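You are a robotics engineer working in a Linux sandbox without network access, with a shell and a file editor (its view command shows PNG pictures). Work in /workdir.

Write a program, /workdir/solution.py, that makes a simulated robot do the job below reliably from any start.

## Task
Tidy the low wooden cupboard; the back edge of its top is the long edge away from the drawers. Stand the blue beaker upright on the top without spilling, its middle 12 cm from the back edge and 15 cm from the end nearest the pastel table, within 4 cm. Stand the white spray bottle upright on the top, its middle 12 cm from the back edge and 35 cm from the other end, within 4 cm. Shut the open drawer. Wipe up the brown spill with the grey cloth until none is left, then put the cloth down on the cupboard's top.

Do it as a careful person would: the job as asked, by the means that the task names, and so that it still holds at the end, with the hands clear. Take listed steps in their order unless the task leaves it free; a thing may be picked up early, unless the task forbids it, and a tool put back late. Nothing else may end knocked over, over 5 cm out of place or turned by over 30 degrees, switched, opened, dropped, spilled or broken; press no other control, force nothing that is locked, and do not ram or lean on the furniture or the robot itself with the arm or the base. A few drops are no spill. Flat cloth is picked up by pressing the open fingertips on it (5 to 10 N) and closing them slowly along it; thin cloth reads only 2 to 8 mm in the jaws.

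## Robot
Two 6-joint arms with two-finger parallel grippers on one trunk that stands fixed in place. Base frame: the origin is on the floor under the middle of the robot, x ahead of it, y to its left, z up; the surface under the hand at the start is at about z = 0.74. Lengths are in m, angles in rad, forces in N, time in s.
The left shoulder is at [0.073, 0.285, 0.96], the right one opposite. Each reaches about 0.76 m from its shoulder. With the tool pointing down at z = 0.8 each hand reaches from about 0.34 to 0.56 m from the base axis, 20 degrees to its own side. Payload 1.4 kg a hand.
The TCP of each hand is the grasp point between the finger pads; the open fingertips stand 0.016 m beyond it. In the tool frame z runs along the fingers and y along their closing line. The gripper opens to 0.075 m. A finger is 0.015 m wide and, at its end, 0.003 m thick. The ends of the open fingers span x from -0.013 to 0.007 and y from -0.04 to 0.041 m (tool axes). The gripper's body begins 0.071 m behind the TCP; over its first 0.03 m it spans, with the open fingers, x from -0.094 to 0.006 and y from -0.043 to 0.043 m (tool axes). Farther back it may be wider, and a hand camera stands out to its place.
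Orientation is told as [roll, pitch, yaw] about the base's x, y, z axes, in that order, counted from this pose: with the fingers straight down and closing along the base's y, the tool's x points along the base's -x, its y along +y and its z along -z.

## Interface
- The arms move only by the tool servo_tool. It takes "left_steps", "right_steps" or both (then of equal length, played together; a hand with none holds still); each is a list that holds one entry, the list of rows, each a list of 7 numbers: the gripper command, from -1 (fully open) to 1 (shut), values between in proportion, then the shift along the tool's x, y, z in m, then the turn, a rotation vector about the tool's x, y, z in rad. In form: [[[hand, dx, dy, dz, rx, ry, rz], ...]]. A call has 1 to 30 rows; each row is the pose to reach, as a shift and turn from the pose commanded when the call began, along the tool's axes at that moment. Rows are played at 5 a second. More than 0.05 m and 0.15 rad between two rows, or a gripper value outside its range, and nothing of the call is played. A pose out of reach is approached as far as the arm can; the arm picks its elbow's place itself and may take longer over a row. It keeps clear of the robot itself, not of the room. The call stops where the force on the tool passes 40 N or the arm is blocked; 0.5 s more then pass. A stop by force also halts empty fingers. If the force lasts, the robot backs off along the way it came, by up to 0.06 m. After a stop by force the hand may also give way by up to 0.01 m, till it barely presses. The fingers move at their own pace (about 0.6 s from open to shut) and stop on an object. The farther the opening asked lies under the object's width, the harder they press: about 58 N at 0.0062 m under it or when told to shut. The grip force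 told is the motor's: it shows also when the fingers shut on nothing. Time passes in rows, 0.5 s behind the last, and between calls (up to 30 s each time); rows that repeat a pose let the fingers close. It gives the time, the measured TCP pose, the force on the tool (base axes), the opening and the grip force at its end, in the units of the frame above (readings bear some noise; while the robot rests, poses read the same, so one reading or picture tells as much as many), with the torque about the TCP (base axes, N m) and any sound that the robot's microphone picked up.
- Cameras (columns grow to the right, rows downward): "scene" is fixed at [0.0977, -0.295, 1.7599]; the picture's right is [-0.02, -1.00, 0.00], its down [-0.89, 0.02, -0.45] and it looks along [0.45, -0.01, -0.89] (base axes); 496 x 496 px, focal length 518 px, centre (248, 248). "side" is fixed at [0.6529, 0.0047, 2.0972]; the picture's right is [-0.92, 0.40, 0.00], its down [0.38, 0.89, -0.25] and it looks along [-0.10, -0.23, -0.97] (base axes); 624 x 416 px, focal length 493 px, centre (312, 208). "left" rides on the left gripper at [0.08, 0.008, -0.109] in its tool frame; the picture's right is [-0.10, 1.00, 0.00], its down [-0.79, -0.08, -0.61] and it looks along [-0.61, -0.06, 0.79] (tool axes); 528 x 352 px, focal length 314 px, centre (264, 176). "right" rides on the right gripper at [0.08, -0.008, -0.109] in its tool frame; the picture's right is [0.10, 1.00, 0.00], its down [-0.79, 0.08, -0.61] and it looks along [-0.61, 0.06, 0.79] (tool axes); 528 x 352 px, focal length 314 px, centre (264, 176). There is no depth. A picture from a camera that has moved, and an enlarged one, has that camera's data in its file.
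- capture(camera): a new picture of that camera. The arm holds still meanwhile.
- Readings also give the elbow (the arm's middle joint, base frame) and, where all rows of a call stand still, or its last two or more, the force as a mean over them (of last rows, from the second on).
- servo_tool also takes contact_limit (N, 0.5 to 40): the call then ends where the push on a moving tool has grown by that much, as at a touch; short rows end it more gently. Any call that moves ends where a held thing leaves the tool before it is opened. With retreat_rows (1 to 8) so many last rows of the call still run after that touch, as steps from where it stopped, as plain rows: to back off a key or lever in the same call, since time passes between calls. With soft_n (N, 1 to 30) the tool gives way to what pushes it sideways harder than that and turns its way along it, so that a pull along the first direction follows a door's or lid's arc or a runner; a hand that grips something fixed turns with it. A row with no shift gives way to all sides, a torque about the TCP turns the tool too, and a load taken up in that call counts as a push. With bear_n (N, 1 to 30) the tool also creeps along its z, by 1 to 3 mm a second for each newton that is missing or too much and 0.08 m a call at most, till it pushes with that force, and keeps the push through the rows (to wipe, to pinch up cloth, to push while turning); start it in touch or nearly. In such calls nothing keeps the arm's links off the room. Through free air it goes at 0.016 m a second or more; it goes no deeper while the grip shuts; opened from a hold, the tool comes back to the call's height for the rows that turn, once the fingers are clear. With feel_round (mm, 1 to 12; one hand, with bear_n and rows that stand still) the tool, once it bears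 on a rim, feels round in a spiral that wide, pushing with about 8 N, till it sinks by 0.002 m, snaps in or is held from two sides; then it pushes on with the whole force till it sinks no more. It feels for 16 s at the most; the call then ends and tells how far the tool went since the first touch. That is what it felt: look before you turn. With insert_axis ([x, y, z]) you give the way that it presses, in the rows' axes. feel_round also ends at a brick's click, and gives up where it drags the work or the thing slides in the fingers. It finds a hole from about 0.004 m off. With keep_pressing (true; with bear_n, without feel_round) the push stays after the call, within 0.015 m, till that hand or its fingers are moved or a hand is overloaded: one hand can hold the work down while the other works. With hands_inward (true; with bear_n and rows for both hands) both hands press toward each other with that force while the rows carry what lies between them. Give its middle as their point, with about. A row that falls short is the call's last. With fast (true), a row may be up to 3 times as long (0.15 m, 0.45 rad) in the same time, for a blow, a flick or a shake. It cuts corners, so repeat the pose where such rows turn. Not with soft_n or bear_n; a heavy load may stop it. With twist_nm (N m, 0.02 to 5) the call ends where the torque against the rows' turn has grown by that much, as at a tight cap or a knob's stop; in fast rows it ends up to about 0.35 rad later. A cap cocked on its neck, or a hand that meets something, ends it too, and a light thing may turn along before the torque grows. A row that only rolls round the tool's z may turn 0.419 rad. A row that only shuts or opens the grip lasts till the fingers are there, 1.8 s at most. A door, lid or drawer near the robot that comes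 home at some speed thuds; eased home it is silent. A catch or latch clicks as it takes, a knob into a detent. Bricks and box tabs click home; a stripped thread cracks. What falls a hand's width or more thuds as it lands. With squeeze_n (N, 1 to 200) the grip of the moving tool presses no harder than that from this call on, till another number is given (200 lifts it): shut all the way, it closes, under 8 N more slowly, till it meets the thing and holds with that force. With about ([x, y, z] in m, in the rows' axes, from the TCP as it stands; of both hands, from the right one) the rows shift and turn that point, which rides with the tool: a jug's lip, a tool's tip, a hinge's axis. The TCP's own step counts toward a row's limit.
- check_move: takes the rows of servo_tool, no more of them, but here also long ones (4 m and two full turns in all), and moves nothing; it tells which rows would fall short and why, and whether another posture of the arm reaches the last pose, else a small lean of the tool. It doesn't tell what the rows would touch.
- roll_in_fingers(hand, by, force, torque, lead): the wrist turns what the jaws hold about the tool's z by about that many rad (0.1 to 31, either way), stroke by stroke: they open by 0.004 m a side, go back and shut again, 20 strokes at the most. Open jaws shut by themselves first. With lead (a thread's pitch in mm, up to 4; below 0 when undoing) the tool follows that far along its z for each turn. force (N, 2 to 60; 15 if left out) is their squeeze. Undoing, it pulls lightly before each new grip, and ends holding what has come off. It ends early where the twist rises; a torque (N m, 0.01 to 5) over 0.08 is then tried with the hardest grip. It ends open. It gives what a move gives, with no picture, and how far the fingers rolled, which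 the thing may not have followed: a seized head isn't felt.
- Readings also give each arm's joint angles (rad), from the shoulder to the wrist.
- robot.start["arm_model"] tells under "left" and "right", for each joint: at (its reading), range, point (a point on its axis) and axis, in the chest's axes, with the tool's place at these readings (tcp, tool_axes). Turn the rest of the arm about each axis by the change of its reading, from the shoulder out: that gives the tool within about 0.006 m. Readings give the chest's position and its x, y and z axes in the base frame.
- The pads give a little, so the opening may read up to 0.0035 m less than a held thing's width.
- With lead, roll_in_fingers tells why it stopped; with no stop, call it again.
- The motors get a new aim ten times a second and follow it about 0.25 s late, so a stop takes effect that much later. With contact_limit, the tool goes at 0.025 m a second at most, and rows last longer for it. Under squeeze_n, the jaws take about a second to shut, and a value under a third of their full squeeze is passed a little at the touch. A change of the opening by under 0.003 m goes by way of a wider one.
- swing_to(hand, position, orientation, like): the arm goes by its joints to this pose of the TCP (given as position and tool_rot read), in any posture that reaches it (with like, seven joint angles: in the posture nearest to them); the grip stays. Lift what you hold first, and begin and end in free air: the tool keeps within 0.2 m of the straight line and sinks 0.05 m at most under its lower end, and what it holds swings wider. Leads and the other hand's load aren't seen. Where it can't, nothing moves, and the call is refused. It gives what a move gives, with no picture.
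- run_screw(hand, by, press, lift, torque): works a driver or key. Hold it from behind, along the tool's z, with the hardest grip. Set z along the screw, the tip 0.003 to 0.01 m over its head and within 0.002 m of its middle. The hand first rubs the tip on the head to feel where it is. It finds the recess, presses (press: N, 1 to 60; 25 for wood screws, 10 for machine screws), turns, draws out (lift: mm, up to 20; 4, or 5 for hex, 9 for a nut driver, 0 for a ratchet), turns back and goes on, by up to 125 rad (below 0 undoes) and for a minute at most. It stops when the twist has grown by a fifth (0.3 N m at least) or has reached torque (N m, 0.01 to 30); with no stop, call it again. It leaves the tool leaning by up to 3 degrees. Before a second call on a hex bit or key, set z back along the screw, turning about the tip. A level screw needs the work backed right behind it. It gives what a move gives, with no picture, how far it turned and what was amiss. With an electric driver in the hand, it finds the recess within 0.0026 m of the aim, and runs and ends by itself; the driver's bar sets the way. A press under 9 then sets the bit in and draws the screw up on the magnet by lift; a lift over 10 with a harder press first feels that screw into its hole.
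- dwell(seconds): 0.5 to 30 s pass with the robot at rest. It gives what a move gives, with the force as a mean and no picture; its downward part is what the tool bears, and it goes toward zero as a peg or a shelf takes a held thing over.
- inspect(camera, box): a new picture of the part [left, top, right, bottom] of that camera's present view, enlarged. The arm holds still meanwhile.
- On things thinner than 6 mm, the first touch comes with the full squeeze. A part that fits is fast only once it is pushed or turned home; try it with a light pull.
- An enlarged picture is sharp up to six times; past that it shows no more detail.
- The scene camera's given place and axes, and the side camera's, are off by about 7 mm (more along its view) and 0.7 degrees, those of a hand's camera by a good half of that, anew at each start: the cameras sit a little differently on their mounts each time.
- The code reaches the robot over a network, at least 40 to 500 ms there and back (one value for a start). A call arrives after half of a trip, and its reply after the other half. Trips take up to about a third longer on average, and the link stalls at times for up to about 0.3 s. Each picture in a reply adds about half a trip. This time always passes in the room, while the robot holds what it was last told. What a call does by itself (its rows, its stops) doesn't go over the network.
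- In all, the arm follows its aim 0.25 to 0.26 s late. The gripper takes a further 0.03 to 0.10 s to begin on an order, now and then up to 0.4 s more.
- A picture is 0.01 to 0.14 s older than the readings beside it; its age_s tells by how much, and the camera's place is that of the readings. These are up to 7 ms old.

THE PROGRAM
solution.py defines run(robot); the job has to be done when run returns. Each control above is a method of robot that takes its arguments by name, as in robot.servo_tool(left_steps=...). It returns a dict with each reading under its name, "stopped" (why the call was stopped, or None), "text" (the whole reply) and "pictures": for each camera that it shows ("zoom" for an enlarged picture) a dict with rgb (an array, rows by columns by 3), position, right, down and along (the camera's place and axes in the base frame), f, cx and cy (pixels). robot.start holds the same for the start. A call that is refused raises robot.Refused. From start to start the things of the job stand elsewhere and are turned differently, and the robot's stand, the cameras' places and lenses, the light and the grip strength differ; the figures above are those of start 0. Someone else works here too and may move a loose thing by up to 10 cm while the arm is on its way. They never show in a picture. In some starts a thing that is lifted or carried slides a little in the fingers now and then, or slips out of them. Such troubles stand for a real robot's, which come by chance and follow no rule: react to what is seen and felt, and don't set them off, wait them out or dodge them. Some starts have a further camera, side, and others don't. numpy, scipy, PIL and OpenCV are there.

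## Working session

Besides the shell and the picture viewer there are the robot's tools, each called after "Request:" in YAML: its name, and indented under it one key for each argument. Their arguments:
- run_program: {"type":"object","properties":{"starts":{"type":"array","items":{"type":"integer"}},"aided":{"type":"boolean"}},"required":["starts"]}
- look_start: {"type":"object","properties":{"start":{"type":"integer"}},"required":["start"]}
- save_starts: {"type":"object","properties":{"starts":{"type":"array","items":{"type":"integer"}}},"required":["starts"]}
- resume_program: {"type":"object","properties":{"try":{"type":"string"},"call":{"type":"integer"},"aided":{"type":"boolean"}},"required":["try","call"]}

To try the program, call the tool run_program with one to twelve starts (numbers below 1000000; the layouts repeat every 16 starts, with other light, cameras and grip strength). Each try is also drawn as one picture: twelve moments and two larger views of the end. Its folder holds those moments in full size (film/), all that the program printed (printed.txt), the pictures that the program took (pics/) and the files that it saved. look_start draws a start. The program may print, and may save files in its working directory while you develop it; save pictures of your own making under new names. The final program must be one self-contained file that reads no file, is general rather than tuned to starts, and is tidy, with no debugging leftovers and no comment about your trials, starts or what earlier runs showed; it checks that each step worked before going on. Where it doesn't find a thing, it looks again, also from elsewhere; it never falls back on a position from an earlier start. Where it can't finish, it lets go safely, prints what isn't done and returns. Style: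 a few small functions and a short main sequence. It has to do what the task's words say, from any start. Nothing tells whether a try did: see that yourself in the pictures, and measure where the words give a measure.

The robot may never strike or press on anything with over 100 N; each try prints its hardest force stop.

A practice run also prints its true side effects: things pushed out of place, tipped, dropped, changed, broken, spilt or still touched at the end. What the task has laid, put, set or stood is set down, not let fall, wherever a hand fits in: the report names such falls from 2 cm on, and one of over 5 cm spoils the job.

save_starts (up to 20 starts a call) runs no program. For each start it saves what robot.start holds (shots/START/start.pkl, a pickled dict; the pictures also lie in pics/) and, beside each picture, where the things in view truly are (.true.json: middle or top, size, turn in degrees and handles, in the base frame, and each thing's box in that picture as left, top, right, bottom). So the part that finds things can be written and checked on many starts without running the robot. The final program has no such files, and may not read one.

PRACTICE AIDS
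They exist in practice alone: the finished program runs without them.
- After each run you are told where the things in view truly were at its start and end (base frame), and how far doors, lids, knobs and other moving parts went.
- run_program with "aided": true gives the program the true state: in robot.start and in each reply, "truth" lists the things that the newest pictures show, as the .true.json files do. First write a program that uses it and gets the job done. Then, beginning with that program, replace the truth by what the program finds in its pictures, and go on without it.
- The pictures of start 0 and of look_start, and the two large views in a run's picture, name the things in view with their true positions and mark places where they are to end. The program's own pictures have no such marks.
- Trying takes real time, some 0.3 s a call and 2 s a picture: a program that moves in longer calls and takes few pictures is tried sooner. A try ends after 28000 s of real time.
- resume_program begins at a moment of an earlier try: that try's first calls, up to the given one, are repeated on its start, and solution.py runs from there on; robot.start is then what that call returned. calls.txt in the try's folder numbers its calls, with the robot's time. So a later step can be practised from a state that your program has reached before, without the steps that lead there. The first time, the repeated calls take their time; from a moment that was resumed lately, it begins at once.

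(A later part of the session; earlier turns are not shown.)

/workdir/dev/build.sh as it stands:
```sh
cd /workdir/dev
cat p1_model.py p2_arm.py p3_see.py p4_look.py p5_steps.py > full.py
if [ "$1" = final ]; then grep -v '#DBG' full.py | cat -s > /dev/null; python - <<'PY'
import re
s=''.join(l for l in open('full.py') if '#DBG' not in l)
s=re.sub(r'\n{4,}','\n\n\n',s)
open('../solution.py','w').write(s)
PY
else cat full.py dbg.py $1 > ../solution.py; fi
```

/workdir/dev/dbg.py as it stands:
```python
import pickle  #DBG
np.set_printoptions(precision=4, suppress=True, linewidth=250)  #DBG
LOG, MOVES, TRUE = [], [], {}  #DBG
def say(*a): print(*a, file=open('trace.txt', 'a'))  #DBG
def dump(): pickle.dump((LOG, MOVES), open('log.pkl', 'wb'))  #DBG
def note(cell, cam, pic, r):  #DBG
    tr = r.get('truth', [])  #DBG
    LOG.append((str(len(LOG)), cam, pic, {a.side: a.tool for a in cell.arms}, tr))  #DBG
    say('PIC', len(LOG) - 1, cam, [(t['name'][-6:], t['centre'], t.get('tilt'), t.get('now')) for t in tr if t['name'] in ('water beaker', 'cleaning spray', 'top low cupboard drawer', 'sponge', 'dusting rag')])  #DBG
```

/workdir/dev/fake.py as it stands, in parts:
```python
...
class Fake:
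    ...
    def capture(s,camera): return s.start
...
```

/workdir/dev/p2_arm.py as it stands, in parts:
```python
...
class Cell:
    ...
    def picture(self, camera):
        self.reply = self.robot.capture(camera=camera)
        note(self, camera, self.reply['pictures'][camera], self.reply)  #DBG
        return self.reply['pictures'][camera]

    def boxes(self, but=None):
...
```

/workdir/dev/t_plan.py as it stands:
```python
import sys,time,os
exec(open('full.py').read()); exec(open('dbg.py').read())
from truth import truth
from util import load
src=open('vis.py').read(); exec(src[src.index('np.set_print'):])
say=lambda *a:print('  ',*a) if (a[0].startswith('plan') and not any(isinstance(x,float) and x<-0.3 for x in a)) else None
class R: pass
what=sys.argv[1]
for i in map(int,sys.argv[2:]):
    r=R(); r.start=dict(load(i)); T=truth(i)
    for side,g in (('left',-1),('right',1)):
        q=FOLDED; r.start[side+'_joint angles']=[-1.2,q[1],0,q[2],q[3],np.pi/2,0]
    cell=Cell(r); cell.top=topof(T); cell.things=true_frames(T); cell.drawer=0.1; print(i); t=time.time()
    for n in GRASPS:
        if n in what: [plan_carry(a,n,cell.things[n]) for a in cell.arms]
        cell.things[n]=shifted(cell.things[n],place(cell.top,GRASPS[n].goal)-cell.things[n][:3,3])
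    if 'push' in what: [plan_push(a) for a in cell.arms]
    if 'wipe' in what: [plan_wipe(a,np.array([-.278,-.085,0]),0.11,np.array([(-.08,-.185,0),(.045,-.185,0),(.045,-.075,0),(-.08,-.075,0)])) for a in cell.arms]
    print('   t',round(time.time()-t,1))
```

```bash
cd /workdir/dev; export OMP_NUM_THREADS=1 OPENBLAS_NUM_THREADS=1; (python t_plan.py push,wipe 0 1 2 > a.txt 2>&1 &  python t_plan.py push,wipe 4 8 10 > b.txt 2>&1; wait); cat a.txt b.txt
```

```text
0
   plan push left -0.0062 [-0.165  0.46   0.174  0.751 -1.399  0.169  0.854 -1.328] hard [1305. 1813. 2568. 4169.] elbow [1.83 1.63 1.42 1.15] slack [0.18 0.19 0.17 0.1 ]
   plan push right 0.0155 [-0.125  0.46   0.496  0.456 -0.979  0.284  0.9   -1.11 ] hard [265. 387. 504. 608.] elbow [1.17 1.22 1.2  1.13] slack [0.3  0.28 0.24 0.16]
   plan wipe right 0.0123 [ 0.014  3.469 -0.02   0.531  0.295  0.048]
   t 7.3
1
   plan push left 0.0182 [ 0.139  0.459 -0.27   0.552  1.295 -0.1    0.902  1.41 ] hard [378. 497. 595. 670.] elbow [1.26 1.24 1.19 1.09] slack [0.29 0.25 0.2  0.12]
   plan push right -0.0399 [ 0.244  0.46  -0.278  0.739  1.293 -0.328  0.744  1.284] hard [1864. 2899. 4490. 7249.] elbow [1.67 1.42 1.14 0.68] slack [0.24 0.22 0.16 0.  ]
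   plan wipe left 0.015 [ 0.    -1.877 -0.001  0.147  0.     0.148]
   t 7.3
2
   plan push left -0.0067 [-0.122  0.46   0.326  0.78  -1.101  0.28   0.879 -1.166] hard [1394. 1941. 2761. 4538.] elbow [1.83 1.62 1.41 1.14] slack [0.2  0.21 0.17 0.1 ]
   plan push right -0.0012 [ 0.165  0.457 -0.865  0.364 -2.376 -0.431  0.779 -2.5  ] hard [286. 375. 510. 753.] elbow [1.52 1.39 1.32 1.28] slack [0.33 0.25 0.18 0.11]
   plan wipe right 0.0089 [ 0.031 -2.892  0.023  0.843  0.036  0.278]
   t 6.3
4
   plan push left -0.0837 [ 0.21   0.46  -0.385  0.857  0.335 -0.278  0.809  0.506] hard [1661. 2389. 3276. 4208.] elbow [1.73 1.5  1.24 0.86] slack [0.26 0.25 0.21 0.09]
   plan push right 0.0224 [-0.131  0.46   0.633  0.643 -0.866  0.372  0.948 -0.992] hard [194. 267. 345. 434.] elbow [0.73 0.89 0.94 0.95] slack [0.11 0.15 0.14 0.1 ]
   plan wipe right 0.0147 [0.004 2.331 0.007 0.278 0.009 0.04 ]
   t 6.8
8
   plan push left -0.0389 [-0.144  0.46   0.416  0.826 -1.039  0.331  0.783 -1.158] hard [1821. 3016. 4974. 8449.] elbow [1.68 1.43 1.16 0.71] slack [0.21 0.21 0.15 0.01]
   plan push right 0.0139 [-0.12   0.459  0.547  0.573 -0.895  0.342  0.867 -1.032] hard [311. 419. 509. 584.] elbow [1.02 1.05 1.02 0.93] slack [0.23 0.21 0.17 0.1 ]
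   plan wipe right 0.0105 [ 0.029 -2.872 -0.008  0.744 -0.012  0.222]
   t 7.4
10
   plan push left -0.0407 [-0.243  0.46  -0.215  0.843  1.152 -0.352  0.739  1.309] hard [1721. 3000. 5064. 7379.] elbow [1.67 1.43 1.15 0.68] slack [0.18 0.2  0.16 0.  ]
   plan push right 0.0182 [-0.151  0.457  0.274  0.517 -1.257  0.161  0.908 -1.319] hard [344. 469. 580. 673.] elbow [1.2  1.2  1.17 1.1 ] slack [0.28 0.25 0.2  0.13]
   plan wipe right 0.0138 [ 0.013 -2.979  0.008  0.463 -0.     0.138]
   t 6.8
```

Request:
run_program:
  starts: [0,1]
  aided: true

```text
start 0: the program crashed; ended at 19 s after 3 calls; force stops 0; side effects: none; picture: runs/029_start0/film.png
truly, at the start (base frame, m): water beaker middle [0.464, -0.585, 0.805], turned 99.0 degrees; low cupboard top top [0.506, -0.364, 0.74], turned -135.0 degrees; cleaning spray middle [0.787, -0.207, 0.875], turned 121.0 degrees; top low cupboard drawer middle [0.371, -0.23, 0.355], slid to 0.1 (shut 0.0, open 0.365); dusting rag middle [0.637, -0.102, 0.743]; sponge middle [0.385, -0.421, 0.756]; left low cupboard door middle [0.496, -0.039, 0.61], turned to 0.0 degrees (shut 0.0, open 108.0); right low cupboard door middle [0.181, -0.355, 0.61], turned to 0.0 degrees (shut 0.0, open 108.0)
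truly, at the end (base frame, m): water beaker middle [0.464, -0.585, 0.805], turned 99.0 degrees; low cupboard top top [0.506, -0.364, 0.74], turned -135.0 degrees; cleaning spray middle [0.787, -0.207, 0.875], turned 121.0 degrees; top low cupboard drawer middle [0.371, -0.23, 0.355], slid to 0.1 (shut 0.0, open 0.365); dusting rag middle [0.637, -0.102, 0.743]
truly, parts that move: top low cupboard drawer slides from 0 (shut) to 365 (open) mm: 100 at the start, 100 to 100 on the way, 100 at the end; left low cupboard door turns from 0 (shut) to 108 (open) degrees: 0 at the start, 0 to 0 on the way, 0 at the end; right low cupboard door turns from 0 (shut) to 108 (open) degrees: 0 at the start, 0 to 0 on the way, 0 at the end
Traceback (most recent call last):
  File "solution.py", line 1045, in run
    if not achieve(cell, lambda _: survey(cell, cell.picture('scene')), lambda _: None, 1):
           ~~~~~~~^^^^^^^^^^^^^^^^^^^^^^^^^^^^^^^^^^^^^^^^^^^^^^^^^^^^^^^^^^^^^^^^^^^^^^^^
  File "solution.py", line 1032, in achieve
    if done(cell):
       ~~~~^^^^^^
  File "solution.py", line 1045, in <lambda>
    if not achieve(cell, lambda _: survey(cell, cell.picture('scene')), lambda _: None, 1):
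                                                ~~~~~~~~~~~~^^^^^^^^^
  File "solution.py", line 242, in picture
    note(self, camera, self.reply['pictures'][camera], self.reply)  #DBG
    ~~~~^^^^^^^^^^^^^^^^^^^^^^^^^^^^^^^^^^^^^^^^^^^^^^^^^^^^^^^^^^
  File "solution.py", line 1060, in note
    LOG.append((str(len(LOG)), cam, pic, {a.side: a.tool for a in cell.arms}, tr))  #DBG
                                                  ^^^^^^
  File "solution.py", line 263, in tool
    result = pose(self.reading('position'))
                  ~~~~~~~~~~~~^^^^^^^^^^^^
  File "solution.py", line 259, in reading
    return self.cell.reply[f'{self.side}_{name}']
           ~~~~~~~~~~~~~~~^^^^^^^^^^^^^^^^^^^^^^^
KeyError: 'left_position'

start 1: the program crashed; ended at 16 s after 3 calls; force stops 0; side effects: none; picture: runs/029_start1/film.png
truly, at the start (base frame, m): water beaker middle [0.697, 0.473, 0.805], turned 16.0 degrees; low cupboard top top [0.506, 0.435, 0.74], turned -45.0 degrees; cleaning spray middle [0.355, 0.828, 0.875], turned -115.0 degrees; top low cupboard drawer middle [0.371, 0.301, 0.355], slid to 0.1 (shut 0.0, open 0.365); dusting rag middle [0.243, 0.566, 0.743]; sponge middle [0.595, 0.241, 0.756]; left low cupboard door middle [0.181, 0.425, 0.61], turned to 0.0 degrees (shut 0.0, open 108.0); right low cupboard door middle [0.496, 0.11, 0.61], turned to 0.0 degrees (shut 0.0, open 108.0)
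truly, at the end (base frame, m): water beaker middle [0.697, 0.473, 0.805], turned 16.0 degrees; low cupboard top top [0.506, 0.435, 0.74], turned -45.0 degrees; cleaning spray middle [0.355, 0.828, 0.875], turned -115.0 degrees; top low cupboard drawer middle [0.371, 0.301, 0.355], slid to 0.1 (shut 0.0, open 0.365); dusting rag middle [0.243, 0.566, 0.743]; cleaning spray trigger middle [0.37, 0.862, 0.965], turned to -0.0 degrees (shut 0.0, open 20.0)
truly, parts that move: top low cupboard drawer slides from 0 (shut) to 365 (open) mm: 100 at the start, 100 to 100 on the way, 100 at the end; left low cupboard door turns from 0 (shut) to 108 (open) degrees: 0 at the start, 0 to 0 on the way, 0 at the end; right low cupboard door turns from 0 (shut) to 108 (open) degrees: 0 at the start, 0 to 0 on the way, 0 at the end; cleaning spray trigger turns from 0 (shut) to 20 (open) degrees: -0 at the start, -0 to -0 on the way, -0 at the end
Traceback (most recent call last):
  File "solution.py", line 1045, in run
    if not achieve(cell, lambda _: survey(cell, cell.picture('scene')), lambda _: None, 1):
           ~~~~~~~^^^^^^^^^^^^^^^^^^^^^^^^^^^^^^^^^^^^^^^^^^^^^^^^^^^^^^^^^^^^^^^^^^^^^^^^
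  File "solution.py", line 1032, in achieve
    if done(cell):
       ~~~~^^^^^^
  File "solution.py", line 1045, in <lambda>
    if not achieve(cell, lambda _: survey(cell, cell.picture('scene')), lambda _: None, 1):
                                                ~~~~~~~~~~~~^^^^^^^^^
  File "solution.py", line 242, in picture
    note(self, camera, self.reply['pictures'][camera], self.reply)  #DBG
    ~~~~^^^^^^^^^^^^^^^^^^^^^^^^^^^^^^^^^^^^^^^^^^^^^^^^^^^^^^^^^^
  File "solution.py", line 1060, in note
    LOG.append((str(len(LOG)), cam, pic, {a.side: a.tool for a in cell.arms}, tr))  #DBG
                                                  ^^^^^^
  File "solution.py", line 263, in tool
    result = pose(self.reading('position'))
                  ~~~~~~~~~~~~^^^^^^^^^^^^
  File "solution.py", line 259, in reading
    return self.cell.reply[f'{self.side}_{name}']
           ~~~~~~~~~~~~~~~^^^^^^^^^^^^^^^^^^^^^^^
KeyError: 'left_position'
```

```bash
cd /workdir/dev; python - <<'EOF'
s=open('p2_arm.py').read()
s=s.replace('''        self.reply = self.robot.capture(camera=camera)
        note(self, camera, self.reply['pictures'][camera], self.reply)  #DBG
        return self.reply['pictures'][camera]
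''','''        reply = self.robot.capture(camera=camera)
        note(self, camera, reply['pictures'][camera], reply)  #DBG
        return reply['pictures'][camera]
''')
open('p2_arm.py','w').write(s)
EOF
bash build.sh; wc -l p?_*.py
```

```text
  219 p1_model.py
  193 p2_arm.py
  214 p3_see.py
   91 p4_look.py
  335 p5_steps.py
 1052 total
```

Request:
run_program:
  starts: [0,1]
  aided: true

```text
start 0: the program ran to its end; ended at 290 s after 131 calls; force stops 0; side effects: none; picture: runs/030_start0/film.png
truly, at the start (base frame, m): water beaker middle [0.464, -0.585, 0.805], turned 99.0 degrees; low cupboard top top [0.506, -0.364, 0.74], turned -135.0 degrees; cleaning spray middle [0.787, -0.207, 0.875], turned 121.0 degrees; top low cupboard drawer middle [0.371, -0.23, 0.355], slid to 0.1 (shut 0.0, open 0.365); dusting rag middle [0.637, -0.102, 0.743]; sponge middle [0.385, -0.421, 0.756]; left low cupboard door middle [0.496, -0.039, 0.61], turned to 0.0 degrees (shut 0.0, open 108.0); right low cupboard door middle [0.181, -0.355, 0.61], turned to 0.0 degrees (shut 0.0, open 108.0)
truly, at the end (base frame, m): water beaker middle [0.371, -0.652, 0.805], turned 81.0 degrees; low cupboard top top [0.506, -0.364, 0.74], turned -135.0 degrees; cleaning spray middle [0.643, -0.357, 0.875], turned 134.0 degrees; top low cupboard drawer middle [0.442, -0.301, 0.355], slid to -0.0 (shut 0.0, open 0.365); dusting rag middle [0.59, -0.122, 0.752]
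truly, parts that move: top low cupboard drawer slides from 0 (shut) to 365 (open) mm: 100 at the start, -0 to 100 on the way, -0 at the end; left low cupboard door turns from 0 (shut) to 108 (open) degrees: 0 at the start, 0 to 0 on the way, -0 at the end; right low cupboard door turns from 0 (shut) to 108 (open) degrees: 0 at the start, 0 to 0 on the way, 0 at the end; cleaning spray trigger turns from 0 (shut) to 20 (open) degrees: -0 at the start, -0 to -0 on the way, -0 at the end

start 1: the program ran to its end; ended at 276 s after 130 calls; force stops 0; side effects: none; picture: runs/030_start1/film.png
truly, at the start (base frame, m): water beaker middle [0.697, 0.473, 0.805], turned 16.0 degrees; low cupboard top top [0.506, 0.435, 0.74], turned -45.0 degrees; cleaning spray middle [0.355, 0.828, 0.875], turned -115.0 degrees; top low cupboard drawer middle [0.371, 0.301, 0.355], slid to 0.1 (shut 0.0, open 0.365); dusting rag middle [0.243, 0.566, 0.743]; sponge middle [0.595, 0.241, 0.756]; left low cupboard door middle [0.181, 0.425, 0.61], turned to 0.0 degrees (shut 0.0, open 108.0); right low cupboard door middle [0.496, 0.11, 0.61], turned to 0.0 degrees (shut 0.0, open 108.0)
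truly, at the end (base frame, m): water beaker middle [0.77, 0.304, 0.805], turned -8.0 degrees; low cupboard top top [0.506, 0.435, 0.74], turned -45.0 degrees; cleaning spray middle [0.506, 0.577, 0.875], turned -166.0 degrees; top low cupboard drawer middle [0.442, 0.371, 0.355], slid to -0.0 (shut 0.0, open 0.365); dusting rag middle [0.264, 0.543, 0.754]
truly, parts that move: top low cupboard drawer slides from 0 (shut) to 365 (open) mm: 100 at the start, -0 to 100 on the way, -0 at the end; left low cupboard door turns from 0 (shut) to 108 (open) degrees: 0 at the start, 0 to 0 on the way, 0 at the end; right low cupboard door turns from 0 (shut) to 108 (open) degrees: 0 at the start, 0 to 0 on the way, 0 at the end; cleaning spray trigger turns from 0 (shut) to 20 (open) degrees: -0 at the start, -0 to -0 on the way, -0 at the end
```

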